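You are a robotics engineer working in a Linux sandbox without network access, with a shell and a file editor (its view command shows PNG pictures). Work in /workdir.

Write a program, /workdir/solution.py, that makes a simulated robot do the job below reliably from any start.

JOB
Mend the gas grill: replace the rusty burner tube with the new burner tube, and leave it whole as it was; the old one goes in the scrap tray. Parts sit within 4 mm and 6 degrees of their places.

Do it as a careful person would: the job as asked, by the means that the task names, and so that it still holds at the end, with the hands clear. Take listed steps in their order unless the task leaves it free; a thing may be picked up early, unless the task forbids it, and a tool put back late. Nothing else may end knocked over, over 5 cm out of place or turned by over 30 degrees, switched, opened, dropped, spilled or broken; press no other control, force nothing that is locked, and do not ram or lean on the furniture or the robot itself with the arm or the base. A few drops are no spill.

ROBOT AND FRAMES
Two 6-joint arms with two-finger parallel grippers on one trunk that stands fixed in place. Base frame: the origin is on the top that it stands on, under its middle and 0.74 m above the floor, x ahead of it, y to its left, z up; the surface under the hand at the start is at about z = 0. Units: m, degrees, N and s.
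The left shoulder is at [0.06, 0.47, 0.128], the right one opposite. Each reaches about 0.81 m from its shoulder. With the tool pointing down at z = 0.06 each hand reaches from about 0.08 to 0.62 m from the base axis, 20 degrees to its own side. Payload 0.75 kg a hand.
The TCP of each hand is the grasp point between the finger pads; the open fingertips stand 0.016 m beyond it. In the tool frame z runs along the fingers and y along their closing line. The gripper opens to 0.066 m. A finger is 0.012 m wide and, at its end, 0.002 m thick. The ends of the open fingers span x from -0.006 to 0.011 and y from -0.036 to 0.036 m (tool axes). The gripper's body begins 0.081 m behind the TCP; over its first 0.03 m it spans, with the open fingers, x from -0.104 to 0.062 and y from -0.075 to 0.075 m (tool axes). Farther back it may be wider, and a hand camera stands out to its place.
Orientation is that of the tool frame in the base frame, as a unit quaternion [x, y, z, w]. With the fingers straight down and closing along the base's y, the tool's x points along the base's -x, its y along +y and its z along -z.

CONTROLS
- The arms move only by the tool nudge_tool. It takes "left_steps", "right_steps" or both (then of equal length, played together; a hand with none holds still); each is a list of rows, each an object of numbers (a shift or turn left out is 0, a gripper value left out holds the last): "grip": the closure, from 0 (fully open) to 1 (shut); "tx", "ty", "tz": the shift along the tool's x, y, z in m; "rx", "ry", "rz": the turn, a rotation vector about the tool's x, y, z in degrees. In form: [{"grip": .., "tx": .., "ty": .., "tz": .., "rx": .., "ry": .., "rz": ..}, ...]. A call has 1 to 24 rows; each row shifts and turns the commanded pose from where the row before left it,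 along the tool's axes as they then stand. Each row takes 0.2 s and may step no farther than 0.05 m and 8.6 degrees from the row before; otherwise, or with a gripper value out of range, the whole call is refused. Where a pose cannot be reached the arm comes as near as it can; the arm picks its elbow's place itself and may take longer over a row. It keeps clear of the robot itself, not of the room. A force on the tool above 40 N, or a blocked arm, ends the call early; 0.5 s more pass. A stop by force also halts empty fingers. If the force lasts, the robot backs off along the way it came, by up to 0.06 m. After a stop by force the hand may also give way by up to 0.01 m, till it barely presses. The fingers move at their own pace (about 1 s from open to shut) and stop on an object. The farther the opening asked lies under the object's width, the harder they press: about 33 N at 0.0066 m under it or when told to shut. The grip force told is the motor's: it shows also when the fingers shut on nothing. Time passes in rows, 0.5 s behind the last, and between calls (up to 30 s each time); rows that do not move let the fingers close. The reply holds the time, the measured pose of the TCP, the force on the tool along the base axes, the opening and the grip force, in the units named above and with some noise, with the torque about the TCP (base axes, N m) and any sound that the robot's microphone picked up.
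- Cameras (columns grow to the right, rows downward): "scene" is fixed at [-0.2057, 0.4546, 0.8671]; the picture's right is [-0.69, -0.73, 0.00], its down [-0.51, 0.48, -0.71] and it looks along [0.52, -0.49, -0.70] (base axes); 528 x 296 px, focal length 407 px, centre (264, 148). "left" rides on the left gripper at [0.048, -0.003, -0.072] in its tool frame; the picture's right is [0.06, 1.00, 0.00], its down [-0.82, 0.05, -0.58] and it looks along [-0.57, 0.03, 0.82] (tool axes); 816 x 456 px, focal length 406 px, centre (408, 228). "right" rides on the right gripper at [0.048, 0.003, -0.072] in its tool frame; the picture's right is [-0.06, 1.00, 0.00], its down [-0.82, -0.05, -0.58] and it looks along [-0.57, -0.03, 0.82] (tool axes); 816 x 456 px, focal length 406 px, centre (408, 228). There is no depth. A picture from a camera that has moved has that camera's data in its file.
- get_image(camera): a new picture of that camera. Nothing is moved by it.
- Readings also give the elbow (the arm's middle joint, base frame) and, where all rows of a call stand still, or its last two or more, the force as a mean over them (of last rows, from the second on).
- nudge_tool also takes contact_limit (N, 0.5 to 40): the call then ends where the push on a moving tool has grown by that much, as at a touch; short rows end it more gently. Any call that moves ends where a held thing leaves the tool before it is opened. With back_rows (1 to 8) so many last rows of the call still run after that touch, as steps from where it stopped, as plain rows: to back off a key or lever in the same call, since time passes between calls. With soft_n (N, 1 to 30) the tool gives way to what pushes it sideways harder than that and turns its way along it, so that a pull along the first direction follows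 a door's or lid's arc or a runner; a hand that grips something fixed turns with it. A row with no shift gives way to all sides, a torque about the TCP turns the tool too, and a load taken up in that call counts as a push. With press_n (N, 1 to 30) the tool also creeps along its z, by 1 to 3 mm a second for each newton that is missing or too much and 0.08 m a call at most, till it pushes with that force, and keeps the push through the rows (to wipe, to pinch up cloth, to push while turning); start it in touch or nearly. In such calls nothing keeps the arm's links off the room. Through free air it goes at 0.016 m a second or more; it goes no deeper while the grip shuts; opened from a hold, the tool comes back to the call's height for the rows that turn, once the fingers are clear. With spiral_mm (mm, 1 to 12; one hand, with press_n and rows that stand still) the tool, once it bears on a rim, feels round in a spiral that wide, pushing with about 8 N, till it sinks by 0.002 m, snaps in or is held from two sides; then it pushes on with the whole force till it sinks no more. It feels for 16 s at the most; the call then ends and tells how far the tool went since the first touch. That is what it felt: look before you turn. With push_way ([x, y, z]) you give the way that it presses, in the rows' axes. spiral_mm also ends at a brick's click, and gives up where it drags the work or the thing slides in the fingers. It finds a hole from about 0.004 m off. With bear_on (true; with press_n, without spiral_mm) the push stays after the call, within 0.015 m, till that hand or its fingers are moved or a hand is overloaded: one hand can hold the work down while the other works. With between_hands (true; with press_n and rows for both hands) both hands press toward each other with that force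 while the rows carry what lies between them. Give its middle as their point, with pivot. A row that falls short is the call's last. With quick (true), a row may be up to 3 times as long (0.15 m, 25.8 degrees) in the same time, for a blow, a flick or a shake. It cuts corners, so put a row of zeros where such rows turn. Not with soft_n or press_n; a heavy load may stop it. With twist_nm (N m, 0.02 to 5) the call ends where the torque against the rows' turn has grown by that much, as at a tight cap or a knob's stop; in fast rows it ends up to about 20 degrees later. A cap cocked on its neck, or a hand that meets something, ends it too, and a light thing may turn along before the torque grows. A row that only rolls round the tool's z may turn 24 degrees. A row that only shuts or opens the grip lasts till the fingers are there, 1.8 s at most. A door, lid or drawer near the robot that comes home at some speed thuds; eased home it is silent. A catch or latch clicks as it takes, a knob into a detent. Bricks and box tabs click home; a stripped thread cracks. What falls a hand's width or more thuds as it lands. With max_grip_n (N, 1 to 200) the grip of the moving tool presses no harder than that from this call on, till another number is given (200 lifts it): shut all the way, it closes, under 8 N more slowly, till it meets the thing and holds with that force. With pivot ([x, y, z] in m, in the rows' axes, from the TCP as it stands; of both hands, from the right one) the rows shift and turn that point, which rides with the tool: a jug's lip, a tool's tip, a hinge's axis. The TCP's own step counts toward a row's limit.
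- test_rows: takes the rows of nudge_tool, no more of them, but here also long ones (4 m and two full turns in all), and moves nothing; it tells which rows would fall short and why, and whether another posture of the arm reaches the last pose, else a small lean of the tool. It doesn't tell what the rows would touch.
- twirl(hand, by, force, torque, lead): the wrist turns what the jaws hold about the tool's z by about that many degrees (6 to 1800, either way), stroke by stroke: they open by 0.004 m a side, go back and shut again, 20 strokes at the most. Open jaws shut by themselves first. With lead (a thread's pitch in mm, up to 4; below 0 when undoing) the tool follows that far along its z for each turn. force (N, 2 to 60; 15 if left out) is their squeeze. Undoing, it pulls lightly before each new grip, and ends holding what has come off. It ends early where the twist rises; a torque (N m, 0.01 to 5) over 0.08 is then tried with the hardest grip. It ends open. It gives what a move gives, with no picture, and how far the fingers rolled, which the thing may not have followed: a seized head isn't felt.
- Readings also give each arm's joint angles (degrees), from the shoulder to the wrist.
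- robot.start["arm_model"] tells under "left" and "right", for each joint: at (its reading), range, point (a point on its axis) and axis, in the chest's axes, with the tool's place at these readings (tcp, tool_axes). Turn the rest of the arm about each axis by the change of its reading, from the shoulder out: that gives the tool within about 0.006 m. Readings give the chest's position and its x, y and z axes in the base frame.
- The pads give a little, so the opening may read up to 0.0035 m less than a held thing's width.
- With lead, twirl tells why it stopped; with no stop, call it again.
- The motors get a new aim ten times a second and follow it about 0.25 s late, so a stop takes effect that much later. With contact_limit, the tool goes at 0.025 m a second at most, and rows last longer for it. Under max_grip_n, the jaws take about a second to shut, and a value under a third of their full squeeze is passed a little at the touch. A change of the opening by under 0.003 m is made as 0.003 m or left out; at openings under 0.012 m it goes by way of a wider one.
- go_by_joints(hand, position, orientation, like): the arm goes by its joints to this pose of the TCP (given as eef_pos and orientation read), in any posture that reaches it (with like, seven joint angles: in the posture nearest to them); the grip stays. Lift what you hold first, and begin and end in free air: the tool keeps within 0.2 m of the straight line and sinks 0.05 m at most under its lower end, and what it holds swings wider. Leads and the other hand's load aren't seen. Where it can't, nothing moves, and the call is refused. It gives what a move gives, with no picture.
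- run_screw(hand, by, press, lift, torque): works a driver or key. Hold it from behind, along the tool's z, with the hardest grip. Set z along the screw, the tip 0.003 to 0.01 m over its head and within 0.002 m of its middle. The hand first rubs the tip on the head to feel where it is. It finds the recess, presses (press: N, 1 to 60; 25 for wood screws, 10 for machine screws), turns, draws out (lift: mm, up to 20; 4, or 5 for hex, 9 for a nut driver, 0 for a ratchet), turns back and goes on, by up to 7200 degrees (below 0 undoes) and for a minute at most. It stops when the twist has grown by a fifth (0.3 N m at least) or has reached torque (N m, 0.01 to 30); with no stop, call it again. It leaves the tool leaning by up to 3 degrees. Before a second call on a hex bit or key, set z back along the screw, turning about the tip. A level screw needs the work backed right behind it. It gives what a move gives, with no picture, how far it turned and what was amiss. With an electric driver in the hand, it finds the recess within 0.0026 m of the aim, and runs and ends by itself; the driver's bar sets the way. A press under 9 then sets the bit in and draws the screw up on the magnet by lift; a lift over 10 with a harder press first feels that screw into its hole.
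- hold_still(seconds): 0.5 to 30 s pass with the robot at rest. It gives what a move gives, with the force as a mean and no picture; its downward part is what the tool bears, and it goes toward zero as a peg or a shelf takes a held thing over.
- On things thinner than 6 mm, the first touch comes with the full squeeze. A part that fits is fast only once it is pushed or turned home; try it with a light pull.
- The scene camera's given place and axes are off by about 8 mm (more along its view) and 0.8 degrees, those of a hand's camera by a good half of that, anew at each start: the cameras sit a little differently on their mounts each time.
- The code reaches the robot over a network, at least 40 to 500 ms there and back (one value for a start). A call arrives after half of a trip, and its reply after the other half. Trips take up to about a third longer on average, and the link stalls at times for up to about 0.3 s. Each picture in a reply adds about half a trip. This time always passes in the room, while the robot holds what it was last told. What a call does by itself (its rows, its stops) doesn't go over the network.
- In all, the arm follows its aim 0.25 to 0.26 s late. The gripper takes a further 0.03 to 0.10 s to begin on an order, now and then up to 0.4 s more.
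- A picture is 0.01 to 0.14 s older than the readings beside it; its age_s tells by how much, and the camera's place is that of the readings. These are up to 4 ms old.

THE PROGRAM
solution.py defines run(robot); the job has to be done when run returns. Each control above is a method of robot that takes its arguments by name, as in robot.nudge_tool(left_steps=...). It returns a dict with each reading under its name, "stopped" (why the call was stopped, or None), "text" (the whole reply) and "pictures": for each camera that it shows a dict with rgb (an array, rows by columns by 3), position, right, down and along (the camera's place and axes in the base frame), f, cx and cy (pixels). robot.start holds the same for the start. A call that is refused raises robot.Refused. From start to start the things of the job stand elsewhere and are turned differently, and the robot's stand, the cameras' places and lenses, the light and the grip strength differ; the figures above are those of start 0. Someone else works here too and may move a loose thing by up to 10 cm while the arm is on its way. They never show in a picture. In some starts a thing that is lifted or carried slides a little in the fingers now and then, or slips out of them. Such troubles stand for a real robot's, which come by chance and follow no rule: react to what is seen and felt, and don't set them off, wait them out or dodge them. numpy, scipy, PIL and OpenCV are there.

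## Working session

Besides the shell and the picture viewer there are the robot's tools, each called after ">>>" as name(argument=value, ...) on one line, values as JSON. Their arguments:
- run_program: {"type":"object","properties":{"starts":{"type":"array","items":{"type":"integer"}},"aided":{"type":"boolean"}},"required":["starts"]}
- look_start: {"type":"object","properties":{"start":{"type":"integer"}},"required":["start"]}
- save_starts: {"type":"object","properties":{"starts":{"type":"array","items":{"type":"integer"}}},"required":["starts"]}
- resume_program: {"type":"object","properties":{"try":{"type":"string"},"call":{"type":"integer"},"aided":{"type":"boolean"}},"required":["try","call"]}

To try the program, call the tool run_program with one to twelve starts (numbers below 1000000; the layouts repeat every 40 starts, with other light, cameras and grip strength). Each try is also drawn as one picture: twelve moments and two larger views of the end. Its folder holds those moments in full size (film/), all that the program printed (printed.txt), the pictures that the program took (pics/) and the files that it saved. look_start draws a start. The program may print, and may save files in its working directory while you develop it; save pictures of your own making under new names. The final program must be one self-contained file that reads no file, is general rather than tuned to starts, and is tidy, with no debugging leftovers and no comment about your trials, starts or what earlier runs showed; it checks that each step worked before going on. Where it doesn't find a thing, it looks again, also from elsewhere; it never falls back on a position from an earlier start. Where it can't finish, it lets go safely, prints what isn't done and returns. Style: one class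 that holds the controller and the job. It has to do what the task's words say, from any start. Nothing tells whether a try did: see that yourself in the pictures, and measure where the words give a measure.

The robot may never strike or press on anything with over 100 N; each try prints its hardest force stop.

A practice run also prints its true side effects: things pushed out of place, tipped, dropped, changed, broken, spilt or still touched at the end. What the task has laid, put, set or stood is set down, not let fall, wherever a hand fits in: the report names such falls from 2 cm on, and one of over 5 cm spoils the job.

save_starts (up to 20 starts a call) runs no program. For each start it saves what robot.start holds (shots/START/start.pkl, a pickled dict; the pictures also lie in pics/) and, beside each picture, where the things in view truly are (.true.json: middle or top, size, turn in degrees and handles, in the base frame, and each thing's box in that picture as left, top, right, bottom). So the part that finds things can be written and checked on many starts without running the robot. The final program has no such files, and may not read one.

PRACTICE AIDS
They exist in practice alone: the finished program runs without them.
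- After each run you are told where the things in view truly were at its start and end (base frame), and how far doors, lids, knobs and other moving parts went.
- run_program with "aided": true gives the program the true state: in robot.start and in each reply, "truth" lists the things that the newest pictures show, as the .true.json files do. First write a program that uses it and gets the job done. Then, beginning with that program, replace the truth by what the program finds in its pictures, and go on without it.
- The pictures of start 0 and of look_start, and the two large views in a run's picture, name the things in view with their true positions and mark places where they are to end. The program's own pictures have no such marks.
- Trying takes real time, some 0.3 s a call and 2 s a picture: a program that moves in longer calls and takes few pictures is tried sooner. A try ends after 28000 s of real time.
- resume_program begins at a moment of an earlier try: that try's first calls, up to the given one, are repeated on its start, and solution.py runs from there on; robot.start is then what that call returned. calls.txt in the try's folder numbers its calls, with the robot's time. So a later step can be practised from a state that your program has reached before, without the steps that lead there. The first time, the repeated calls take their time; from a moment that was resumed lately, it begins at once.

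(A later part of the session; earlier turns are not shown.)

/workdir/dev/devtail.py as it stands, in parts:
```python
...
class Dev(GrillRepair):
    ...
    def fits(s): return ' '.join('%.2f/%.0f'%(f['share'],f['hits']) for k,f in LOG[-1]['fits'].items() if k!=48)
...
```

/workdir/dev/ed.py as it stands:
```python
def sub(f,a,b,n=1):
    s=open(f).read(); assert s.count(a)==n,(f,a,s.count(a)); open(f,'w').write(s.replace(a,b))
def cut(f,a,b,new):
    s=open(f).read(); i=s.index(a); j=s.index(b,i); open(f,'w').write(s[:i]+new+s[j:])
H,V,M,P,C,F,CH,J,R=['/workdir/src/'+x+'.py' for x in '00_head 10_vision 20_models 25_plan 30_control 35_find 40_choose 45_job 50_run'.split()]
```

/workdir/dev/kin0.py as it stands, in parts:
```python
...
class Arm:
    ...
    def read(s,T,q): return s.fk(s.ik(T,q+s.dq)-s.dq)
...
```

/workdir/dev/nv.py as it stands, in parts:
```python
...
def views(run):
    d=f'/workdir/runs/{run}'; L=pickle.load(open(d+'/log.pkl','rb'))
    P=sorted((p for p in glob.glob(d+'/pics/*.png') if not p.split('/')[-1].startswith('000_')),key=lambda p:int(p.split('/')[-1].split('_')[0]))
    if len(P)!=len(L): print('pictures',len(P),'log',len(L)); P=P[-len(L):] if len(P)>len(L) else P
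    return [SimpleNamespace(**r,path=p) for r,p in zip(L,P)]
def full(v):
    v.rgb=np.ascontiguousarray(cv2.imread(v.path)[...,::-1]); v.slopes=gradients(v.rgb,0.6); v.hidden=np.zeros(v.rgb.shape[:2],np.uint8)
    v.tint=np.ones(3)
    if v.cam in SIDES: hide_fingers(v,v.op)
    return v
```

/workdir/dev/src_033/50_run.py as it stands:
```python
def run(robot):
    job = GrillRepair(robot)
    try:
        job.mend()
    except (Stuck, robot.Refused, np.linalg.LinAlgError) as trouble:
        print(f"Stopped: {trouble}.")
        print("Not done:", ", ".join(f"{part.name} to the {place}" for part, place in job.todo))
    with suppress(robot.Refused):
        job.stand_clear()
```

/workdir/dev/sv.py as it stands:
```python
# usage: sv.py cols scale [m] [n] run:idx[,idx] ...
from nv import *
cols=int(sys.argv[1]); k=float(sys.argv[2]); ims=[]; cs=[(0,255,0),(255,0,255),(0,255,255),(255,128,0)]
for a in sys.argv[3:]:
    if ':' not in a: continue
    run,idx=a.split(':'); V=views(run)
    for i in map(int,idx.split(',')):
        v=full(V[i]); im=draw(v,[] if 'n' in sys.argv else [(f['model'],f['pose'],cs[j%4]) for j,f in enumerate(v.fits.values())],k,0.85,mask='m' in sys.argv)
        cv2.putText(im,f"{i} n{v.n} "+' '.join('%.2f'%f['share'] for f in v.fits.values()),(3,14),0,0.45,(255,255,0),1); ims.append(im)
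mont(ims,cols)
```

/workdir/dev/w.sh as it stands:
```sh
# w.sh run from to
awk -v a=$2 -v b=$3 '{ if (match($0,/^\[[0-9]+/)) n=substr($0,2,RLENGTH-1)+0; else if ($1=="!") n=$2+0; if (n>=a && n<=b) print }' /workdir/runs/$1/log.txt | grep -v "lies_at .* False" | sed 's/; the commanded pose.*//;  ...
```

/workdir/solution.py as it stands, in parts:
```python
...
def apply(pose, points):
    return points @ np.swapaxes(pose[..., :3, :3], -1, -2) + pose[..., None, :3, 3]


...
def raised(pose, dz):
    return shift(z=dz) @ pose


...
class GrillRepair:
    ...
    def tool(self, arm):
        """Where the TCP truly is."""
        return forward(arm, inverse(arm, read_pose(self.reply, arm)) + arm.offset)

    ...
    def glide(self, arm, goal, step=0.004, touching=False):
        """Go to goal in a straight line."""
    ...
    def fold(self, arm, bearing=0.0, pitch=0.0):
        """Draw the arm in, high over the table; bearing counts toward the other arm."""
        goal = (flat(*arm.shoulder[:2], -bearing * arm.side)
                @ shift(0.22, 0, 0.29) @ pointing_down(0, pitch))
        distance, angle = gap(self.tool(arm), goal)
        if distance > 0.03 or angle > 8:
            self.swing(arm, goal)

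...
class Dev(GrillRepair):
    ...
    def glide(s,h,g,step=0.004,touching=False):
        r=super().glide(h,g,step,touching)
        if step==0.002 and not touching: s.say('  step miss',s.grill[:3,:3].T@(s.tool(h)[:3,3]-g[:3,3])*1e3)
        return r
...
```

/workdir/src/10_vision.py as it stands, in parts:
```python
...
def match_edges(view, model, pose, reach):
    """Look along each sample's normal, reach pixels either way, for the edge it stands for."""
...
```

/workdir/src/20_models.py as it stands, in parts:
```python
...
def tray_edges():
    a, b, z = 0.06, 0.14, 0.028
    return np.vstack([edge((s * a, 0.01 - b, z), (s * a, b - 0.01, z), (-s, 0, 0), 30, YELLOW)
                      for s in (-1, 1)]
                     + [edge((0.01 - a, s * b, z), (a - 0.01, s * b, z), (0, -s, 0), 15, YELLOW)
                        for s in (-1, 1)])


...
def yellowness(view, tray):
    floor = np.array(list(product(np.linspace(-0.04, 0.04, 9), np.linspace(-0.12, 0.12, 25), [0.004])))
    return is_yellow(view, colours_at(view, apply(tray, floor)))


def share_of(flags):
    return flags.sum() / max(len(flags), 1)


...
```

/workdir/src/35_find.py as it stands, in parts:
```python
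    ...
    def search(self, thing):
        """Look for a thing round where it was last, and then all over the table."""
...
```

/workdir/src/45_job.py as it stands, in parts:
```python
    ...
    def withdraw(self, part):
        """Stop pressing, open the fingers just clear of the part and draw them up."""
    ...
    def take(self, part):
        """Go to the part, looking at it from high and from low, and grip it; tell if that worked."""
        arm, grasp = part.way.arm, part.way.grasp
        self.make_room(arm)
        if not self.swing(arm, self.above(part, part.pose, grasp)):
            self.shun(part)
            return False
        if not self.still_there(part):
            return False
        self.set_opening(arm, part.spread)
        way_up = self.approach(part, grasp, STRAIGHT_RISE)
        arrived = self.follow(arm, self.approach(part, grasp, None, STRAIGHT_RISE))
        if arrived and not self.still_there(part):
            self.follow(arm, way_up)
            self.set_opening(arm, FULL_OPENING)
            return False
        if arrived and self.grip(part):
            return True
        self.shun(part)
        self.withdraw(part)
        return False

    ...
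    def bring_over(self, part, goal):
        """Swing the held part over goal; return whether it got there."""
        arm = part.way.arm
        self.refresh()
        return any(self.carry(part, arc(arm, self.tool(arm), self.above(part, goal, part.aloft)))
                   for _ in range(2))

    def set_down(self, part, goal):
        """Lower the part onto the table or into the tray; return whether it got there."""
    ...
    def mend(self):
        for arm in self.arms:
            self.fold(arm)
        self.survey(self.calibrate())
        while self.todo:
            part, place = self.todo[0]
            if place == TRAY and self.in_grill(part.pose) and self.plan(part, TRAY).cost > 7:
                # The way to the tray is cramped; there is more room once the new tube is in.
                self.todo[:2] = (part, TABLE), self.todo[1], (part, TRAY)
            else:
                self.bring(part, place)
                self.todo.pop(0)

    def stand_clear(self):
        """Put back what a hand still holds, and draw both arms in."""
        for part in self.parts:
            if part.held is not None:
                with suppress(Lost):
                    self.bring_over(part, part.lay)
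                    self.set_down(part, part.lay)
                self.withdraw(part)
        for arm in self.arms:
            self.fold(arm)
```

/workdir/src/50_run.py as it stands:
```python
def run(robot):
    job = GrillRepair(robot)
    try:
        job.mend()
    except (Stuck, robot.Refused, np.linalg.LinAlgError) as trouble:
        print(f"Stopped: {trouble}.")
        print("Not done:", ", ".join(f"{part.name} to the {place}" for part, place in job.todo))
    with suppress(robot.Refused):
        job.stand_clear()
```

```bash
cd /workdir; cat > /tmp/e.py <<'E'
exec(open('/workdir/dev/ed.py').read())
cut(J,'    def stand_clear(self):','        for arm in self.arms:\n            self.fold(arm)\n\n' if False else '''                self.withdraw(part)
        for arm in self.arms:''','''    def stand_clear(self):
        """Put back what a hand still holds, or lower it where it is, and draw both arms in."""
        for part in self.parts:
            if part.held is not None:
                arm = part.way.arm
                with suppress(Lost):
                    if not (self.bring_over(part, part.lay) and self.set_down(part, part.lay)):
                        height = apply(self.tool(arm) @ part.held, part.corners)[:, 2].min()
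                        self.glide(arm, raised(self.tool(arm), -height), touching=True)
                part.pose = self.tool(arm) @ inv(part.grasp)
''')
E
python /tmp/e.py; tail -22 src/45_job.py; cat src/*.py > solution.py; awk 'length>110{print FILENAME": "FNR}' solution.py; python - <<'E'
import ast,re
src=open('/workdir/solution.py').read(); t=ast.parse(src)
names=set()
for n in ast.walk(t):
    if isinstance(n,(ast.FunctionDef,ast.ClassDef)): names.add(n.name)
for n in t.body:
    if isinstance(n,ast.Assign):
        for x in ast.walk(n):
            if isinstance(x,ast.Name) and isinstance(x.ctx,ast.Store): names.add(x.id)
for n in sorted(names):
    if len(re.findall(r'\b'+n+r'\b',src))<2: print('unused',n)
for f in ast.walk(t):
    if isinstance(f,ast.FunctionDef):
        st={x.id for x in ast.walk(f) if isinstance(x,ast.Name) and isinstance(x.ctx,ast.Store)}|{a.arg for a in f.args.args}
        ld={x.id for x in ast.walk(f) if isinstance(x,ast.Name) and isinstance(x.ctx,ast.Load)}
        for u in st-ld-{'_','self'}: print('unused local',f.name,u)
print(len(src.splitlines()))
E
sed -n 205,310p src/10_vision.py
```

```text
            if place == TRAY and self.in_grill(part.pose) and self.plan(part, TRAY).cost > 7:
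                # The way to the tray is cramped; there is more room once the new tube is in.
                self.todo[:2] = (part, TABLE), self.todo[1], (part, TRAY)
            else:
                self.bring(part, place)
                self.todo.pop(0)

    def stand_clear(self):
        """Put back what a hand still holds, or lower it where it is, and draw both arms in."""
        for part in self.parts:
            if part.held is not None:
                arm = part.way.arm
                with suppress(Lost):
                    if not (self.bring_over(part, part.lay) and self.set_down(part, part.lay)):
                        height = apply(self.tool(arm) @ part.held, part.corners)[:, 2].min()
                        self.glide(arm, raised(self.tool(arm), -height), touching=True)
                part.pose = self.tool(arm) @ inv(part.grasp)
                self.withdraw(part)
        for arm in self.arms:
            self.fold(arm)


unused __init__
unused local scan score
2000

def responses(view, rgb, shown, model, cell, slack):
    """For each channel of the model and 16 directions of a normal, how well each cell suits them."""
    shown = cv2.erode(shown.astype(np.uint8), np.ones((2 * slack + 3,) * 2)).astype(np.float32)
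    slopes, maps = gradients(rgb, 0.5), np.zeros((RUST + 1, 16) + shown.shape, np.float32)
    for channel, k in product(np.unique(model[:, CHANNEL]).astype(int), range(16)):
        normal = np.array([np.cos(k * np.pi / 8), np.sin(k * np.pi / 8)])
        maps[channel, k] = shown * (stripes(view, rgb, channel, normal, cell) if channel in (STEEL, RUST)
                                    else borders(slopes, channel, normal, slack))
    return maps


def direction(x, y):
    return np.round(np.arctan2(y, x) * 8 / np.pi).astype(int) % 16


def scan(view, model, z, centre, half, yaws, count, cell=0.002, slack=1):
    """Slide and turn a model that rests at height z over a square; return its best poses."""
    model = moved(model, shift(z=z))
    level = np.median(model[:, 2])
    size = round(half / cell)
    side, pad = 2 * size + 1, round((norm(model[:, :2], axis=1).max() + 0.06) / cell)
    maps = responses(view, *top_view(view, centre, (size + pad) * cell, level, cell), model, cell, slack)
    eye = view.pose[:3, 3]
    scores = np.zeros((len(yaws), side, side), np.float32)
    for score, yaw in zip(scores, yaws):
        points, normals, shows = outline_in(view, model, flat(*centre[:2], yaw))
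        marks = []
        for ray in (points, points + 1e-4 * np.c_[-normals[:, 1], normals[:, 0], 0 * shows]):
            ray = ray @ view.pose[:3, :3].T
            marks.append(eye[:2] + ray[:, :2] * (level - eye[2]) / ray[:, 2:])
        run = marks[1] - marks[0]
        ways = direction(-run[:, 1], run[:, 0])
        cells = np.clip(np.round((marks[0] - centre[:2]) / cell).astype(int), -pad, pad) + pad
        for (i, j), way, channel in zip(cells[shows], ways[shows], model[shows, CHANNEL]):
            score += maps[int(channel), way, j:j + side, i:i + side]
    poses = []
    for _ in range(count):
        k, j, i = np.unravel_index(scores.argmax(), scores.shape)
        poses.append(flat(centre[0] + (i - size) * cell, centre[1] + (j - size) * cell, yaws[k], z))
        near = np.abs((np.asarray(yaws) - yaws[k] + 90) % 180 - 90) < 10
        scores[near, max(j - 5, 0):j + 6, max(i - 5, 0):i + 6] = -np.inf
    return poses


def resemblance(views, model, centre, cell):
    """A function that tells for many poses near centre how well the model suits the views."""
    tables = []
    for view in views:
        zoom = norm(view.pose[:3, 3] - centre) / (cell * view.f)
        rgb, hidden = (cv2.resize(image, None, fx=zoom, fy=zoom, interpolation=cv2.INTER_AREA)
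                       for image in (view.rgb, 255 * view.hidden))
        tables.append((view, zoom, responses(view, rgb, np.pad(hidden[1:-1, 1:-1] == 0, 1), model, cell, 1)))

    def score(poses):
        total, channels = 0, np.tile(model[:, CHANNEL].astype(int), len(poses))
        for view, zoom, maps in tables:
            points, normals, shows = outline_in(view, model, poses)
            u, v = np.clip((pixels(view, points) + 0.5) * zoom, 0, np.subtract(maps.shape[:1:-1], 1)).T
            total = total + shows * maps[channels, direction(*normals.T), v.astype(int), u.astype(int)]
        return total.reshape(len(poses), -1).sum(1)

    return lambda poses: np.hstack([score(some) for some in np.array_split(poses, 1 + len(poses) // 500)])


def scattered(poses, sigma, rng):
    """The poses, each shifted and turned at random by about sigma along and round its own axes."""
    x, y, z, pitch, roll, yaw = np.moveaxis(rng.normal(size=poses.shape[:-2] + (6,)) * sigma, -1, 0)
    return poses @ shift(x, y, z) @ turn("z", yaw) @ turn("x", pitch) @ turn("y", roll)


def climb(views, model, poses, allowed, rng):
    """Let the best of many poses climb, by allowed steps, toward a match; return the winners."""
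    centre, stride = poses[:, :3, 3].mean(0), np.array([0.006, 0.012, 0.006, 3, 8, 3])
    poses = poses[allowed(poses)]
    for count, step in ((1000, 1), (500, 0.8), (250, 0.6), (125, 0.4), (60, 0.3), (20, 0.2)):
        score = resemblance(views, model, centre, 0.001 + 0.003 * step)
        poses = poses[np.argsort(-score(poses))[:count]]
        for _ in range(3):
            trials = scattered(poses[:, None].repeat(10, 1), step * stride, rng)
            trials[:, 0] = poses
            scores = score(trials.reshape(-1, 4, 4)).reshape(-1, 10) - 1000 * ~allowed(trials)
            poses = trials[np.arange(len(poses)), scores.argmax(1)]
    return poses


def reaches_for(view, pose, distance):
    """How many pixels to search, round by round, for something up to that far from pose."""
    first = np.clip(distance * view.f / norm(view.pose[:3, 3] - pose[:3, 3]), 5, 30)
    return [round(first), round(0.6 * first), max(round(0.3 * first), 3), 3, 2]


def colours_at(view, points):
    """The colours at those of the points, in the base frame, that the view shows."""
    uv = pixels(view, apply(inv(view.pose), points))[None]
    return sample(view.rgb, uv)[sample(view.hidden, uv, 1, cv2.INTER_NEAREST) == 0]


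def hide_fingers(view, opening):
    """Mark the fingers as hidden; they are grey, so their colour is the camera's tint."""
    for side in (-1, 1):
        hide(view, apply(view.tool, finger_hull(opening, side)))
    grey = view.rgb[cv2.erode(view.hidden, np.ones((25, 25))) > 0] + 8.0
    view.tint = np.median(grey / grey[:, 1:2], axis=0)
```

```bash
cd /workdir; bash dev/w.sh 048_start189 135 185 200 | grep -v settle | head -30
```

```text
[135 v33] in hand 0.88/155 op 0.0213 slide [-0.1 -0.3 -0.1 -0.1 -0.3 -0.1] skew 0.0 at [ 0.5 0.7 -0.3 -0.4 -0. -0.1] F [0.6 0.5 3. ] TRUE err [ 1.9 -0.8 0.7] yaw -0 tilt 0
 ! 139 nudge_tool stopped in row 8 (right hand): the held thing left the tool
[140 v33] touch miss(grill axes) [ 0.2 -0.1 0.3] [-0.1 -0. -0. ] F [ 1.4 -1.1 0.2]
[145 v34] recognise rusty tube True 0.86/249 (0.346 -0.128 0.046 yaw -110 tilt 0.5) roll 0 [ 0.2 -1.3 -0.1 -0. 0.3 0.4] TRUE err [ 0.5 -0.7 0.6] yaw 0 tilt 0
[145 v34] PLAN rusty tube tray -> tray right 0.1 (+90 p0 r0 y0) (0.417 -0.484 0.004 yaw -90 tilt 0.0)
[148 v35] recognise rusty tube True 0.93/182 (0.347 -0.128 0.046 yaw -110 tilt 0.5) roll 0 [ 0.1 0.4 0.3 -0. 0. -0.2] TRUE err [ 0.8 -0.9 0.8] yaw -0 tilt 0
[151 v36] recognise rusty tube True 0.93/178 (0.347 -0.128 0.045 yaw -110 tilt 0.4) roll 0 [ 0. 0.4 -0.3 0.1 -0. -0.1] TRUE err [ 1.2 -1.1 0.5] yaw -0 tilt 0
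[155 v36] grip True 0.93/178 op 0.0211
[156 v37] in hand 0.87/149 op 0.0211 slide [ 0.3 -0.4 1.6 -0.2 -0.3 0. ] skew 0.0 at [ 0.8 -0.2 -0.1 -0.4 0.1 0.1] F [0.9 0.7 6.3] TRUE err [ 1.4 -1.5 0.6] yaw -0 tilt 0
[161 v38] in hand 0.88/150 op 0.0211 slide [ 0. -0. 0. 0. -0. -0.] skew 0.0 at [ 1. -4.4 100.4 0. -0.1 0.2] F [ 0.5 1. -2.7] TRUE err [ 1.3 -1.2 1.1] yaw -0 tilt 0
[165 v39] in hand 0.89/153 op 0.0211 slide [ 0.1 0.4 -0.4 0.1 -0.1 -0. ] skew 0.0 at (0.410 -0.483 0.144 yaw -91 tilt 1.2) F [ 3. -0.6 -0.6] TRUE err [ 2.4 -0.4 0.1] yaw 0 tilt 1
[165 v39] tray_stays True 0.89/153 0.88/18 0.00
[168 v40] in hand 0.70/126 op 0.0211 slide [-0.1 8.4 1.5 4.5 0.5 -0.3] skew 0.0 at (0.427 -0.484 0.021 yaw -90 tilt 4.4) F [0.4 0.4 1.2] TRUE err [ 9.7 -0.2 0.9] yaw -1 tilt 6
[170 v40] touch miss(grill axes) [-2.7 7.8 12.7] [2.1 0.8 0.3] F [ 0.5 -1. 21. ]
[171 v40] RETREAT rusty tube 4.1 (0.480 -0.325 0.000 yaw -120 tilt 0.0)
[173 v41] in hand 0.90/126 0.95/61 op 0.0211 slide [-0.3 -6.6 1.7 5.3 1.1 0.1] skew 3.9 at (0.472 -0.320 0.145 yaw -120 tilt 5.1) F [-2.8 -2.1 -1.9] TRUE err [ 2.2 -0.6 0.1] yaw -0 tilt 5
[176 v42] in hand 0.88/106 0.96/56 op 0.0211 slide [-1.1 2.2 0.8 9.9 4.9 1. ] skew 14.5 at (0.484 -0.328 0.027 yaw -118 tilt 14.5) F [ 0.5 -0.5 4.2] TRUE err [ 2. -1. 0.3] yaw -0 tilt 15
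[178 v42] touch miss(grill axes) [1.4 1.2 3.1] [ 0.1 -0. 0.2] F [ 1.6 -1.2 13.9]
[179 v42] touch miss(grill axes) [-0.1 0.1 0.1] [0.1 0. 0. ] F [-0.2 -0.4 6. ]
[183 v43] recognise rusty tube True 0.94/194 (0.482 -0.324 0.001 yaw -121 tilt 0.6) roll 0 [-3. -0.6 -1.2 -0.7 0.2 -0.7] TRUE err [1.7 0. 0.9] yaw -1 tilt 0
```

```bash
cd /workdir; grep -H "recognise scrap" runs/048_start189/log.txt | cut -c1-220; echo; grep -H "recognise scrap tray True" runs/0{32,35,48}*/log.txt | sed 's/runs.//; s/.log.txt//' | awk '{print}' | python -c "
import sys,re
for l in sys.stdin:
    m=re.search(r'TRUE err \[([^\]]*)\]',l)
    if m and max(abs(float(x)) for x in m.group(1).split())>9: print(l.strip()[:200])
"; grep -h "recognise scrap tray True" runs/0{32,35,48}*/log.txt | wc -l
```

```text
runs/048_start189/log.txt:[57 v16] recognise scrap tray False    
runs/048_start189/log.txt:[57 v16] recognise scrap tray True  (0.417 -0.484 0.001 yaw 90 tilt 0.9) roll 0  TRUE err [67.5  1.1  1.3] yaw -0 tilt 0
runs/048_start189/log.txt:[187 v44] recognise scrap tray True 0.98/58 (0.350 -0.484 0.002 yaw 90 tilt 0.2) roll 0 [-0.7 67.4  0.2 -0.7 -0.8  0.1] TRUE err [-0.   0.6  2.2] yaw -0 tilt 0
runs/048_start189/log.txt:[220 v52] recognise scrap tray True 0.97/68 (0.348 -0.485 0.002 yaw 90 tilt 0.3) roll 0 [-0.4  2.2 -0.3 -0.1 -0.  -0. ] TRUE err [-2.2  0.3  1.8] yaw -0 tilt 0

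032_start150:[57 v16] recognise scrap tray True  (0.339 -0.382 0.004 yaw 90 tilt 0.3) roll 0  TRUE err [-11.    3.1   3.8] yaw 0 tilt 0
032_start150:[167 v38] recognise scrap tray True 0.96/69 (0.339 -0.382 0.003 yaw 90 tilt 0.4) roll 0 [ 0.1  0.1 -0.5 -0.1  0.1 -0. ] TRUE err [-11.2   3.1   3.4] yaw 0 tilt 0
032_start153:[170 v39] recognise scrap tray True 0.85/64 (0.326 -0.356 0.002 yaw 80 tilt 2.5) roll 0 [-0.2 -2.  -2.1  1.1 -0.8  0. ] TRUE err [10.3 -1.   1.6] yaw 1 tilt 0
032_start155:[160 v38] recognise scrap tray True 0.97/64 (0.341 -0.484 0.004 yaw 90 tilt 0.6) roll 0 [ 0.9  2.2 -0.2 -0.5 -0.2 -0. ] TRUE err [-9.1  1.   3.6] yaw -0 tilt 0
035_start173:[58 v16] recognise scrap tray True  (0.364 -0.375 0.000 yaw 90 tilt 0.2) roll 0  TRUE err [13.8 10.2  0.1] yaw 0 tilt 0
035_start173:[201 v46] recognise scrap tray True 0.93/68 (0.365 -0.375 -0.000 yaw 90 tilt 0.7) roll 0 [-0.3 -0.9 -0.2 -0.3 -0.3 -0.2] TRUE err [14.7  9.9 -0.1] yaw 0 tilt 0
035_start175:[59 v17] recognise scrap tray True  (0.335 -0.290 -0.003 yaw 91 tilt 1.3) roll 0  TRUE err [-14.3  -4.9  -3.1] yaw 1 tilt 0
035_start175:[192 v46] recognise scrap tray True 0.88/72 (0.336 -0.289 -0.003 yaw 91 tilt 2.1) roll 0 [ 1.3 -0.3 -0.1  0.2 -1.3  0.3] TRUE err [-14.1  -3.9  -3.2] yaw 1 tilt 0
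035_start182:[58 v16] recognise scrap tray True  (0.340 -0.435 0.002 yaw 90 tilt 1.7) roll 0  TRUE err [-9.8  0.7  2.1] yaw 0 tilt 0
035_start182:[162 v38] recognise scrap tray True 0.98/68 (0.338 -0.435 0.003 yaw 90 tilt 1.0) roll 0 [-0.1  2.   1.1 -0.  -0.7 -0. ] TRUE err [-11.9   0.4   3.3] yaw 0 tilt 0
035_start183:[58 v16] recognise scrap tray True  (0.338 -0.389 0.003 yaw 90 tilt 0.8) roll 0  TRUE err [-11.9  -3.8   3.5] yaw -0 tilt 0
035_start183:[160 v38] recognise scrap tray True 0.98/68 (0.337 -0.389 0.003 yaw 89 tilt 0.4) roll 0 [-0.6  0.6 -0.  -0.4  0.1 -0.1] TRUE err [-12.6  -4.3   3.5] yaw -1 tilt 0
035_start184:[60 v17] recognise scrap tray True  (0.340 -0.287 0.002 yaw 90 tilt 0.7) roll 0  TRUE err [-10.2  -1.7   2.2] yaw -0 tilt 0
048_start189:[57 v16] recognise scrap tray True  (0.417 -0.484 0.001 yaw 90 tilt 0.9) roll 0  TRUE err [67.5  1.1  1.3] yaw -0 tilt 0
048_start190:[162 v38] recognise scrap tray True 0.94/68 (0.339 -0.383 0.003 yaw 90 tilt 0.7) roll 0 [ 0.1  1.9 -0.6 -0.1 -0.4  0. ] TRUE err [-10.8   1.4   3.1] yaw -0 tilt 0
048_start191:[57 v16] recognise scrap tray True  (0.239 -0.285 0.001 yaw 89 tilt 0.7) roll 0  TRUE err [-10.8   0.3   1.4] yaw -1 tilt 0
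048_start193:[58 v16] recognise scrap tray True  (0.326 -0.357 0.003 yaw 80 tilt 0.9) roll 0  TRUE err [ 9.8 -0.8  3.2] yaw 1 tilt 0
048_start193:[163 v38] recognise scrap tray True 0.89/65 (0.326 -0.358 -0.001 yaw 80 tilt 0.3) roll 0 [-0.9 -0.7 -4.5 -0.2  0.9 -0.1] TRUE err [10.3 -1.5 -1.3] yaw 1 tilt 0
73
```

```bash
cd /workdir/dev; python sv.py 3 0.6 048_start189:11,12,13,39,40,44; cat nv.py | head -40
```

```text
import pickle,glob,json,time,sys
exec(compile(''.join(open(_f).read() for _f in sorted(glob.glob('/workdir/src/*.py'))),'src','exec'))
np.set_printoptions(suppress=True,linewidth=200,precision=2)
def load(run): return pickle.load(open(glob.glob(f'/workdir/runs/{run}*')[0]+'/log.pkl','rb'))
def shot(s): return pickle.load(open(f'/workdir/shots/{s}/start.pkl','rb'))
def truth(s):
    th={}
    for c in ['scene','left','right']:
        for t in json.load(open(f'/workdir/shots/{s}/pics/000_{c}.true.json'))['things']:
            if 'centre' in t: th[(t['name'],tuple(t['centre']))]=t
    return list(th.values())
def thing(tr,name,f=lambda t:True):
    t=[t for t in tr if t['name']==name and 'centre' in t and f(t)]
    if not t: return None
    t=t[0]; T=flat(*t['centre'][:2],t['yaw'],t['centre'][2]-t['size'][2]/2)
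    return T@shift(y=0.018) if name=='gas grill' else T
def draw(view,items,k=1,gam=1,flip=True,mask=False):
    im=(255*(view.rgb/255.)**gam).astype(np.uint8)
    if mask: im=im.copy(); im[view.hidden>0,2]=160
    im=cv2.resize(im,None,fx=k,fy=k,interpolation=cv2.INTER_CUBIC if k>=1 else cv2.INTER_AREA).copy()
    for S,T,col in items:
        P,n,ok=outline_in(view,S,T)
        for p in pixels(view,P)[ok]:
            if np.abs(p).max()<3000: cv2.circle(im,(int(round((p[0]+.5)*k-.5)),int(round((p[1]+.5)*k-.5))),1,col,-1)
    return np.ascontiguousarray(im[::-1,::-1]) if flip and view.rgb.shape[1]>600 else im
def mont(ims,cols,out='/workdir/dev/a.png'):
    h=max(i.shape[0] for i in ims);w=max(i.shape[1] for i in ims); M=np.zeros((h*((len(ims)+cols-1)//cols),w*cols,3),np.uint8)
    for k,i in enumerate(ims): M[(k//cols)*h:(k//cols)*h+i.shape[0],(k%cols)*w:(k%cols)*w+i.shape[1]]=i
    cv2.imwrite(out,M[...,::-1])
def dif(A,B):
    v=to_vector(inv(A)@B); return np.r_[v[:3]*1e3,np.degrees(v[3:])]
def views(run):
    d=f'/workdir/runs/{run}'; L=pickle.load(open(d+'/log.pkl','rb'))
    P=sorted((p for p in glob.glob(d+'/pics/*.png') if not p.split('/')[-1].startswith('000_')),key=lambda p:int(p.split('/')[-1].split('_')[0]))
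    if len(P)!=len(L): print('pictures',len(P),'log',len(L)); P=P[-len(L):] if len(P)>len(L) else P
    return [SimpleNamespace(**r,path=p) for r,p in zip(L,P)]
def full(v):
    v.rgb=np.ascontiguousarray(cv2.imread(v.path)[...,::-1]); v.slopes=gradients(v.rgb,0.6); v.hidden=np.zeros(v.rgb.shape[:2],np.uint8)
    v.tint=np.ones(3)
    if v.cam in SIDES: hide_fingers(v,v.op)
```

View /workdir/dev/a.png

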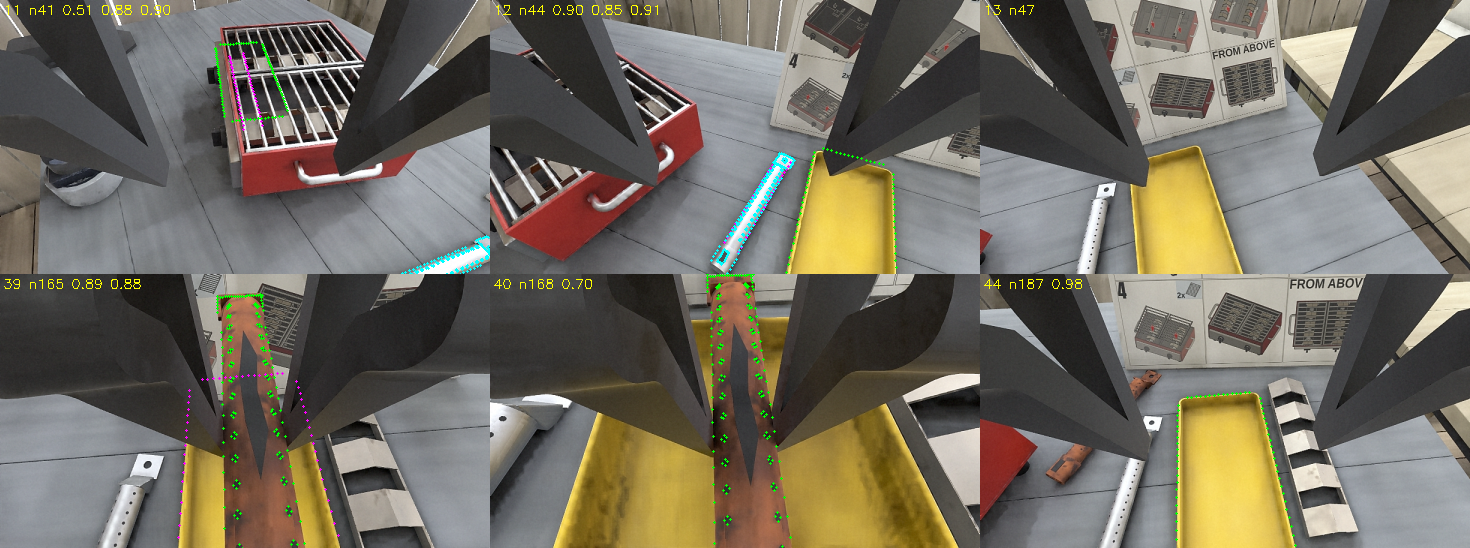

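```bash
cd /workdir/dev; cat > q2.py <<'E'
from nv import *
import os
rows=[]
for d in sorted(glob.glob('/workdir/runs/032_*')+glob.glob('/workdir/runs/035_*')+glob.glob('/workdir/runs/048_*')):
    run=os.path.basename(d); V=views(run); E=tray_edges()
    for i,v in enumerate(V):
        f=v.fits.get(len(E))
        if f is None or f['share']<0.6 or f['hits']<38: continue
        full(v)
        if share_of(yellowness(v,f['pose']))<=0.5: continue
        t=[t for t in v.truth or [] if t['name']=='scrap tray' and 'centre' in t]
        if not t: continue
        err=(inv(f['pose'])@np.r_[t[0]['centre'],1])[:2]*1e3
        good=match_edges(v,E,f['pose'],2)[2]
        rows.append((good[60:].sum(),run,i,err.round(),round(f['share'],2),round(share_of(yellowness(v,f['pose'])),2)))
for r in sorted(rows,key=lambda r:r[0])[:22]: print(*r)
print(len(rows)); print([r for r in rows if abs(r[3][1])>18])
E
python q2.py
```

```text
4 048_start196 12 [ 3. -2.] 0.96 1.0
6 032_start156 12 [ 1. -5.] 0.97 1.0
7 032_start158 13 [-2. -5.] 0.97 1.0
7 035_start182 12 [ -1. -10.] 0.96 1.0
7 048_start195 13 [ 3. -5.] 0.97 1.0
10 048_start190 12 [-1. -9.] 0.94 1.0
11 035_start180 12 [-1. -7.] 0.91 1.0
12 032_start151 46 [-0. -8.] 0.93 0.79
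12 032_start160 38 [-2. -7.] 0.95 0.75
12 035_start183 12 [  4. -12.] 0.95 1.0
13 032_start149 13 [1. 1.] 0.97 1.0
14 032_start155 13 [-0. -7.] 0.91 1.0
14 035_start177 12 [ 1. -4.] 0.97 1.0
14 035_start181 12 [-4.  2.] 0.92 1.0
14 048_start196 38 [ 3. -5.] 0.92 0.69
15 032_start149 38 [-0. -0.] 0.98 0.78
15 032_start150 12 [ -3. -11.] 0.94 1.0
15 032_start150 38 [ -3. -11.] 0.96 0.76
15 032_start151 12 [-2. -9.] 0.95 1.0
15 032_start153 12 [-1.  8.] 0.91 1.0
15 032_start155 38 [-1. -9.] 0.97 0.77
15 032_start156 37 [ 2. -5.] 0.98 0.74
72
[]
```

```bash
cd /workdir && ls src && grep -n "def looks_right" -A40 src/35_find.py && grep -n "def tray_edges" -A25 src/*.py
```

```text
00_head.py
10_vision.py
20_models.py
25_plan.py
30_control.py
35_find.py
40_choose.py
45_job.py
50_run.py
27:    def looks_right(self, view, thing, result):
28-        """Whether a fit is good, and shows that very thing rather than its like."""
29-        pose, roll = levelled(thing, result.pose)
30-        strange = roll and not expected(thing, result.pose, (0.02, 10))
31-        if result.share + 0.18 * expected(thing, result.pose) < 0.6 or result.hits < (100 if strange else 38):
32-            return False
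33-        if thing is self.tray:
34-            return share_of(yellowness(view, pose)) > 0.5
35-        if not possible(self.grill, thing, result.pose):
36-            return False
37-        if thing is self.new and strange and share_of(gleam(view, pose)) < 0.6:
38-            return False
39-        if thing is self.old or thing is self.new:
40-            return (len(colours_at(view, apply(pose, TUBE_ENDS))) > 0
41-                    and (share_of(rustiness(view, pose)) > 0.4) == (thing is self.old))
42-        return True
43-
44-    def recognise(self, view, thing, centre, half, rolls=None):
45-        """Find a thing in a view, up to half from centre; keep its pose and tell if it was there."""
46-        beside = SimpleNamespace(**{**vars(view), "hidden": view.hidden.copy()})
47-        hide(beside, apply(self.grill, box_corners(GRILL_BOXES[0])))
48-        poses, levels = [] if thing.pose is None else [thing.pose @ rolled(thing.roll)], [0, 0.015]
49-        if thing is not self.tray and norm(centre[:2] - self.grill[:2, 3]) < 0.25:
50-            poses += list(self.grill @ thing.seat @ turn("z", (0, 180)))
51-            levels[1:1] = thing.seat[2, 3], RIM[2]
52-        for z in levels:
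53-            poses += guess_poses(view if z > 0.03 else beside, thing, z, centre, half,
54-                                 rolls or [resting(thing)])
55-            results = [track(view if self.in_grill(pose) else beside, thing, pose, pose,
56-                             (0.003, 0.003, 0.003, 1.5, 2, 1.5)) for pose in poses]
57-            poses, results = [], [result for result in results if self.looks_right(view, thing, result)]
58-            thing.seen = bool(results)
59-            if thing.seen:
60-                note_pose(thing, max(results, key=lambda r: r.merit + 8 * expected(thing, r.pose)).pose)
61-                break
62-        return thing.seen
63-
64-    def locate(self, views, part, poses):
65-        """Keep the one of the poses that suits all the views best; tell if two of them bear it out."""
66-        fits = [[track(view, part, pose, pose, (0.002, 0.003, 0.002, 1.5, 3, 1.5)) for view in views]
67-                for pose in poses]
src/20_models.py:118:def tray_edges():
src/20_models.py-119-    a, b, z = 0.06, 0.14, 0.028
src/20_models.py-120-    return np.vstack([edge((s * a, 0.01 - b, z), (s * a, b - 0.01, z), (-s, 0, 0), 30, YELLOW)
src/20_models.py-121-                      for s in (-1, 1)]
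src/20_models.py-122-                     + [edge((0.01 - a, s * b, z), (a - 0.01, s * b, z), (0, -s, 0), 15, YELLOW)
src/20_models.py-123-                        for s in (-1, 1)])
src/20_models.py-124-
src/20_models.py-125-
src/20_models.py-126-def box_corners(size):
src/20_models.py-127-    """Corners of a box of half width, half length and height that stands on its origin."""
src/20_models.py-128-    return np.array(list(product((-size[0], size[0]), (-size[1], size[1]), (0, size[2]))))
src/20_models.py-129-
src/20_models.py-130-
src/20_models.py-131-def make_grip(spread, width, grasps, seats=True):
src/20_models.py-132-    """A manner of holding a part: the fingers come opened to spread and close on width.
src/20_models.py-133-
src/20_models.py-134-    Each grasp is a pose of the TCP in the part's frame and its cost; seats tells whether the
src/20_models.py-135-    grip is exact enough to put the part into the grill.
src/20_models.py-136-    """
src/20_models.py-137-    grasps, awkward = (np.array(column) for column in zip(*grasps))
src/20_models.py-138-    return dict(spread=spread, width=width, grasps=grasps, awkward=awkward, seats=seats)
src/20_models.py-139-
src/20_models.py-140-
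src/20_models.py-141-def bar_grip(depth):
src/20_models.py-142-    """Round three bars of the grate, with the fingertips that far past them."""
src/20_models.py-143-    return make_grip(0.058, 0.048, [
```

```bash
cd /workdir && cat dev/q2.py; grep -n "def match_edges" -A32 src/10_vision.py; grep -n "def track" -A45 src/10_vision.py; grep -n "tray" src/35_find.py src/4*.py src/50_run.py
```

```text
from nv import *
import os
rows=[]
for d in sorted(glob.glob('/workdir/runs/032_*')+glob.glob('/workdir/runs/035_*')+glob.glob('/workdir/runs/048_*')):
    run=os.path.basename(d); V=views(run); E=tray_edges()
    for i,v in enumerate(V):
        f=v.fits.get(len(E))
        if f is None or f['share']<0.6 or f['hits']<38: continue
        full(v)
        if share_of(yellowness(v,f['pose']))<=0.5: continue
        t=[t for t in v.truth or [] if t['name']=='scrap tray' and 'centre' in t]
        if not t: continue
        err=(inv(f['pose'])@np.r_[t[0]['centre'],1])[:2]*1e3
        good=match_edges(v,E,f['pose'],2)[2]
        rows.append((good[60:].sum(),run,i,err.round(),round(f['share'],2),round(share_of(yellowness(v,f['pose'])),2)))
for r in sorted(rows,key=lambda r:r[0])[:22]: print(*r)
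print(len(rows)); print([r for r in rows if abs(r[3][1])>18])
96:def match_edges(view, model, pose, reach):
97-    """Look along each sample's normal, reach pixels either way, for the edge it stands for."""
98-    points, normals, shows = outline_in(view, model, pose)
99-    uv = pixels(view, points)
100-    steps = np.arange(-reach - 0.5, reach + 0.6, 0.5)
101-    rays = uv[:, None] + normals[:, None] * steps[:, None]
102-    strength = np.zeros(rays.shape[:2])
103-    for channel in np.unique(model[:, CHANNEL]).astype(int):
104-        rows = model[:, CHANNEL] == channel
105-        nx, ny = normals[rows].T[:, :, None]
106-        for source in ((GREY, RED) if channel == EITHER else (channel,)):
107-            gx, gy = np.moveaxis(sample(view.slopes[source], rays[rows], 0, cv2.INTER_CUBIC), -1, 0)
108-            along = np.abs(gx * nx + gy * ny) if channel == EITHER else gx * nx + gy * ny
109-            strength[rows] += np.maximum(along - np.abs(gx * ny - gy * nx), 0)
110-    hidden = sample(view.hidden, rays, 1, cv2.INTER_NEAREST) > 0
111-    strength[hidden] = 0
112-    before, here, after = strength[:, :-2], strength[:, 1:-1], strength[:, 2:]
113-    peaks = (here >= before) & (here > after) & (here > 1.5)
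114-    merit = peaks * np.sqrt(here) * np.exp(-0.85 * (steps[1:-1] / reach) ** 2)
115-    best = np.arange(len(uv)), merit.argmax(1)
116-    curve = np.minimum(before[best] - 2 * here[best] + after[best], -1e-6)
117-    offset = steps[1:-1][best[1]] + 0.25 * (before[best] - after[best]) / curve
118-    shows &= ~hidden[:, len(steps) // 2]
119-    return uv + normals * offset[:, None], normals, shows & (merit[best] > 0), shows
120-
121-
122-def fit(view, model, pose, frame, sigma, reaches, start=np.zeros(6)):
123-    """Move the model onto the picture's edges.
124-
125-    The pose may change by about sigma (metres, degrees) along and round the axes of frame.
126-    """
127-    sigma = np.r_[sigma[:3], np.radians(sigma[3:])]
128-    v, local = start * sigma, inv(frame) @ pose
src/35_find.py:4:        """Find the rusty side of the grill, the tray, the new tube and the bare table."""
src/35_find.py:18:        for thing in (self.tray, self.new):
src/35_find.py:33:        if thing is self.tray:
src/35_find.py:49:        if thing is not self.tray and norm(centre[:2] - self.grill[:2, 3]) < 0.25:
src/35_find.py:82:            if len(views) > 1 and thing is not self.tray:
src/35_find.py:85:                if thing is self.tray or expected(thing, last, (0.02, 10)):
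src/35_find.py:89:        return thing is not self.tray and self.locate(
src/35_find.py:128:    def tray_stays(self, view):
src/35_find.py:129:        """Whether what shows of the tray past a held part is where it should be."""
src/35_find.py:130:        pose = self.tray.pose
src/35_find.py:131:        result = track(view, self.tray, pose, pose, (0.003, 0.003, 0.002, 1, 1, 1.5))
src/40_choose.py:6:        things = [thing for thing in self.parts + [self.tray]
src/40_choose.py:18:        in_tray = over(self.tray.pose, self.tray.size, pose)
src/40_choose.py:19:        costs = crowding_map(self.boxes(part, self.tray if in_tray else part), self.bare)
src/40_choose.py:61:        poses = flattened(self.tray.pose) @ shift(x, 0, 0.004) @ turn("z", askew + yaw)
src/45_job.py:139:        """Lower the part onto the table or into the tray; return whether it got there."""
src/45_job.py:217:            self.tray.seen = self.tray_stays(view) and self.set_down(part, goal)
src/45_job.py:218:            return self.tray.seen
src/45_job.py:243:            return all(over(self.tray.pose, self.tray.size, shift(*corner))
src/45_job.py:268:        self.tray.seen &= not over(self.tray.pose, self.tray.size, part.pose)
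src/45_job.py:275:            for thing in (self.tray, part):
src/45_job.py:293:                # The way to the tray is cramped; there is more room once the new tube is in.
```

```bash
cd /workdir && sed -n 1,26p src/35_find.py; sed -n 64,140p src/35_find.py; cat dev/nv.py | head -60
```

```text
    # ------------------------------------------------------------ finding things

    def survey(self, views):
        """Find the rusty side of the grill, the tray, the new tube and the bare table."""
        rust = [sum(rustiness(view, self.grill @ turn("z", yaw) @ self.old.seat).sum() for view in views)
                for yaw in (0, 180)]
        if max(rust) < 2 * min(rust) + 20:
            raise Stuck("no burner tube stands out as the rusty one")
        self.grill = self.grill @ turn("z", 180 * np.argmax(rust))
        for part in (self.grate, self.shield, self.old):
            part.pose, part.seen = self.grill @ part.seat, True
        around = []
        for arm in reversed(self.arms):
            self.make_room(arm)
            for bearing in (65, 25, -15):
                self.fold(arm, bearing, 6)
                around.append(self.look(arm))
        for thing in (self.tray, self.new):
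            if not any(self.recognise(view, thing, (view.tool @ shift(-0.13, 0, 0.29))[:3, 3], 0.3)
                       for view in around):
                self.search(thing)
        self.bare = bare_table(views + around, self.boxes())

    def in_grill(self, pose):
        return over(self.grill, RIM, pose)

    def locate(self, views, part, poses):
        """Keep the one of the poses that suits all the views best; tell if two of them bear it out."""
        fits = [[track(view, part, pose, pose, (0.002, 0.003, 0.002, 1.5, 3, 1.5)) for view in views]
                for pose in poses]
        for results in sorted(fits, key=lambda results: -sum(r.merit for r in results)):
            results = [r for view, r in zip(views, results) if self.looks_right(view, part, r)]
            part.seen = len(results) > 1
            if part.seen:
                note_pose(part, max(results, key=lambda r: r.merit).pose)
                break
        return part.seen

    def search_round(self, thing, height, sides):
        """Look from those sides where a thing was last; a part may have tumbled into any pose."""
        last, views, poses = thing.pose @ rolled(thing.roll), [], []
        target = np.r_[last[:2, 3], 0.1 * self.in_grill(last)]
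        for around in sides:
            views.append(self.look_at(self.nearer_arm(target[1]), target, height, around))
            if len(views) > 1 and thing is not self.tray:
                continue
            if self.recognise(views[-1], thing, target, 0.2, thing.rests):
                if thing is self.tray or expected(thing, last, (0.02, 10)):
                    return True
                poses.append(thing.pose @ rolled(thing.roll))
                note_pose(thing, last)
        return thing is not self.tray and self.locate(
            views, thing, poses + guess_tumbled(views, self.grill, thing, last))

    def search(self, thing):
        """Look for a thing round where it was last, and then all over the table."""
        spots, rolls = [(x, side * y) for x, y in TABLE_VIEWS for side in (-1, 1)], None
        if thing.pose is not None:
            if any(self.search_round(thing, height, sides) for height, sides in SEARCH_VIEWS):
                return
            spots, rolls = sorted(spots, key=lambda spot: norm(spot - thing.pose[:2, 3])), thing.rests
        for x, y in spots:
            target = np.array([x, y, 0.1 * self.in_grill(shift(x, y))])
            if self.recognise(self.look_at(self.nearer_arm(y), target, 0.24), thing, target, 0.2, rolls):
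                return
        raise Stuck(f"the {thing.name} is nowhere to be seen")

    def search_grill(self):
        """Look whether the grill has been shifted; what lies in it has gone along."""
        for height, around, pitch in GRILL_VIEWS:
            view = self.look_at(self.nearer_arm(self.grill[1, 3]), raised(self.grill, RIM[2])[:3, 3],
                                height, around, pitch)
            pose = sight_grill(view, OTHER_HALF, self.grill)
            if pose is not None:
                pose = flattened(pose @ shift(z=RIM[2]))
                if np.greater(gap(pose, self.grill), (0.003, 0.7)).any():
                    for part in self.parts:
                        if self.in_grill(part.pose):
                            part.pose = pose @ inv(self.grill) @ part.pose
                    self.grill = pose
                self.grill_seen = True
                return
        raise Stuck("the grill is no longer to be seen")

    def grill_stays(self, view):
        """Whether what shows of the grill past a held part is where it should be."""
        result = best_fit(view, OTHER_HALF, self.grill, raised(self.grill, RIM[2]),
                          (0.002, 0.002, 0.002, 0.4, 0.4, 0.5), reaches_for(view, view.tool, 0.004), 5)
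        return result.share > 0.2

    def tray_stays(self, view):
        """Whether what shows of the tray past a held part is where it should be."""
        pose = self.tray.pose
        result = track(view, self.tray, pose, pose, (0.003, 0.003, 0.002, 1, 1, 1.5))
        return result.share > 0.4 and (~yellowness(view, result.pose)).sum() < 8

    def see_in_hand(self, part):
        """Measure how the part lies in the fingers; return the view, with the part as hidden."""
        view = self.look(part.way.arm)
        pose = track_in_hand(view, part)
        part.seen = pose is not None
        if part.seen:
            hold(part, inv(view.tool) @ pose)
import pickle,glob,json,time,sys
exec(compile(''.join(open(_f).read() for _f in sorted(glob.glob('/workdir/src/*.py'))),'src','exec'))
np.set_printoptions(suppress=True,linewidth=200,precision=2)
def load(run): return pickle.load(open(glob.glob(f'/workdir/runs/{run}*')[0]+'/log.pkl','rb'))
def shot(s): return pickle.load(open(f'/workdir/shots/{s}/start.pkl','rb'))
def truth(s):
    th={}
    for c in ['scene','left','right']:
        for t in json.load(open(f'/workdir/shots/{s}/pics/000_{c}.true.json'))['things']:
            if 'centre' in t: th[(t['name'],tuple(t['centre']))]=t
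    return list(th.values())
def thing(tr,name,f=lambda t:True):
    t=[t for t in tr if t['name']==name and 'centre' in t and f(t)]
    if not t: return None
    t=t[0]; T=flat(*t['centre'][:2],t['yaw'],t['centre'][2]-t['size'][2]/2)
    return T@shift(y=0.018) if name=='gas grill' else T
def draw(view,items,k=1,gam=1,flip=True,mask=False):
    im=(255*(view.rgb/255.)**gam).astype(np.uint8)
    if mask: im=im.copy(); im[view.hidden>0,2]=160
    im=cv2.resize(im,None,fx=k,fy=k,interpolation=cv2.INTER_CUBIC if k>=1 else cv2.INTER_AREA).copy()
    for S,T,col in items:
        P,n,ok=outline_in(view,S,T)
        for p in pixels(view,P)[ok]:
            if np.abs(p).max()<3000: cv2.circle(im,(int(round((p[0]+.5)*k-.5)),int(round((p[1]+.5)*k-.5))),1,col,-1)
    return np.ascontiguousarray(im[::-1,::-1]) if flip and view.rgb.shape[1]>600 else im
def mont(ims,cols,out='/workdir/dev/a.png'):
    h=max(i.shape[0] for i in ims);w=max(i.shape[1] for i in ims); M=np.zeros((h*((len(ims)+cols-1)//cols),w*cols,3),np.uint8)
    for k,i in enumerate(ims): M[(k//cols)*h:(k//cols)*h+i.shape[0],(k%cols)*w:(k%cols)*w+i.shape[1]]=i
    cv2.imwrite(out,M[...,::-1])
def dif(A,B):
    v=to_vector(inv(A)@B); return np.r_[v[:3]*1e3,np.degrees(v[3:])]
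def views(run):
    d=f'/workdir/runs/{run}'; L=pickle.load(open(d+'/log.pkl','rb'))
    P=sorted((p for p in glob.glob(d+'/pics/*.png') if not p.split('/')[-1].startswith('000_')),key=lambda p:int(p.split('/')[-1].split('_')[0]))
    if len(P)!=len(L): print('pictures',len(P),'log',len(L)); P=P[-len(L):] if len(P)>len(L) else P
    return [SimpleNamespace(**r,path=p) for r,p in zip(L,P)]
def full(v):
    v.rgb=np.ascontiguousarray(cv2.imread(v.path)[...,::-1]); v.slopes=gradients(v.rgb,0.6); v.hidden=np.zeros(v.rgb.shape[:2],np.uint8)
    v.tint=np.ones(3)
    if v.cam in SIDES: hide_fingers(v,v.op)
    return v
```

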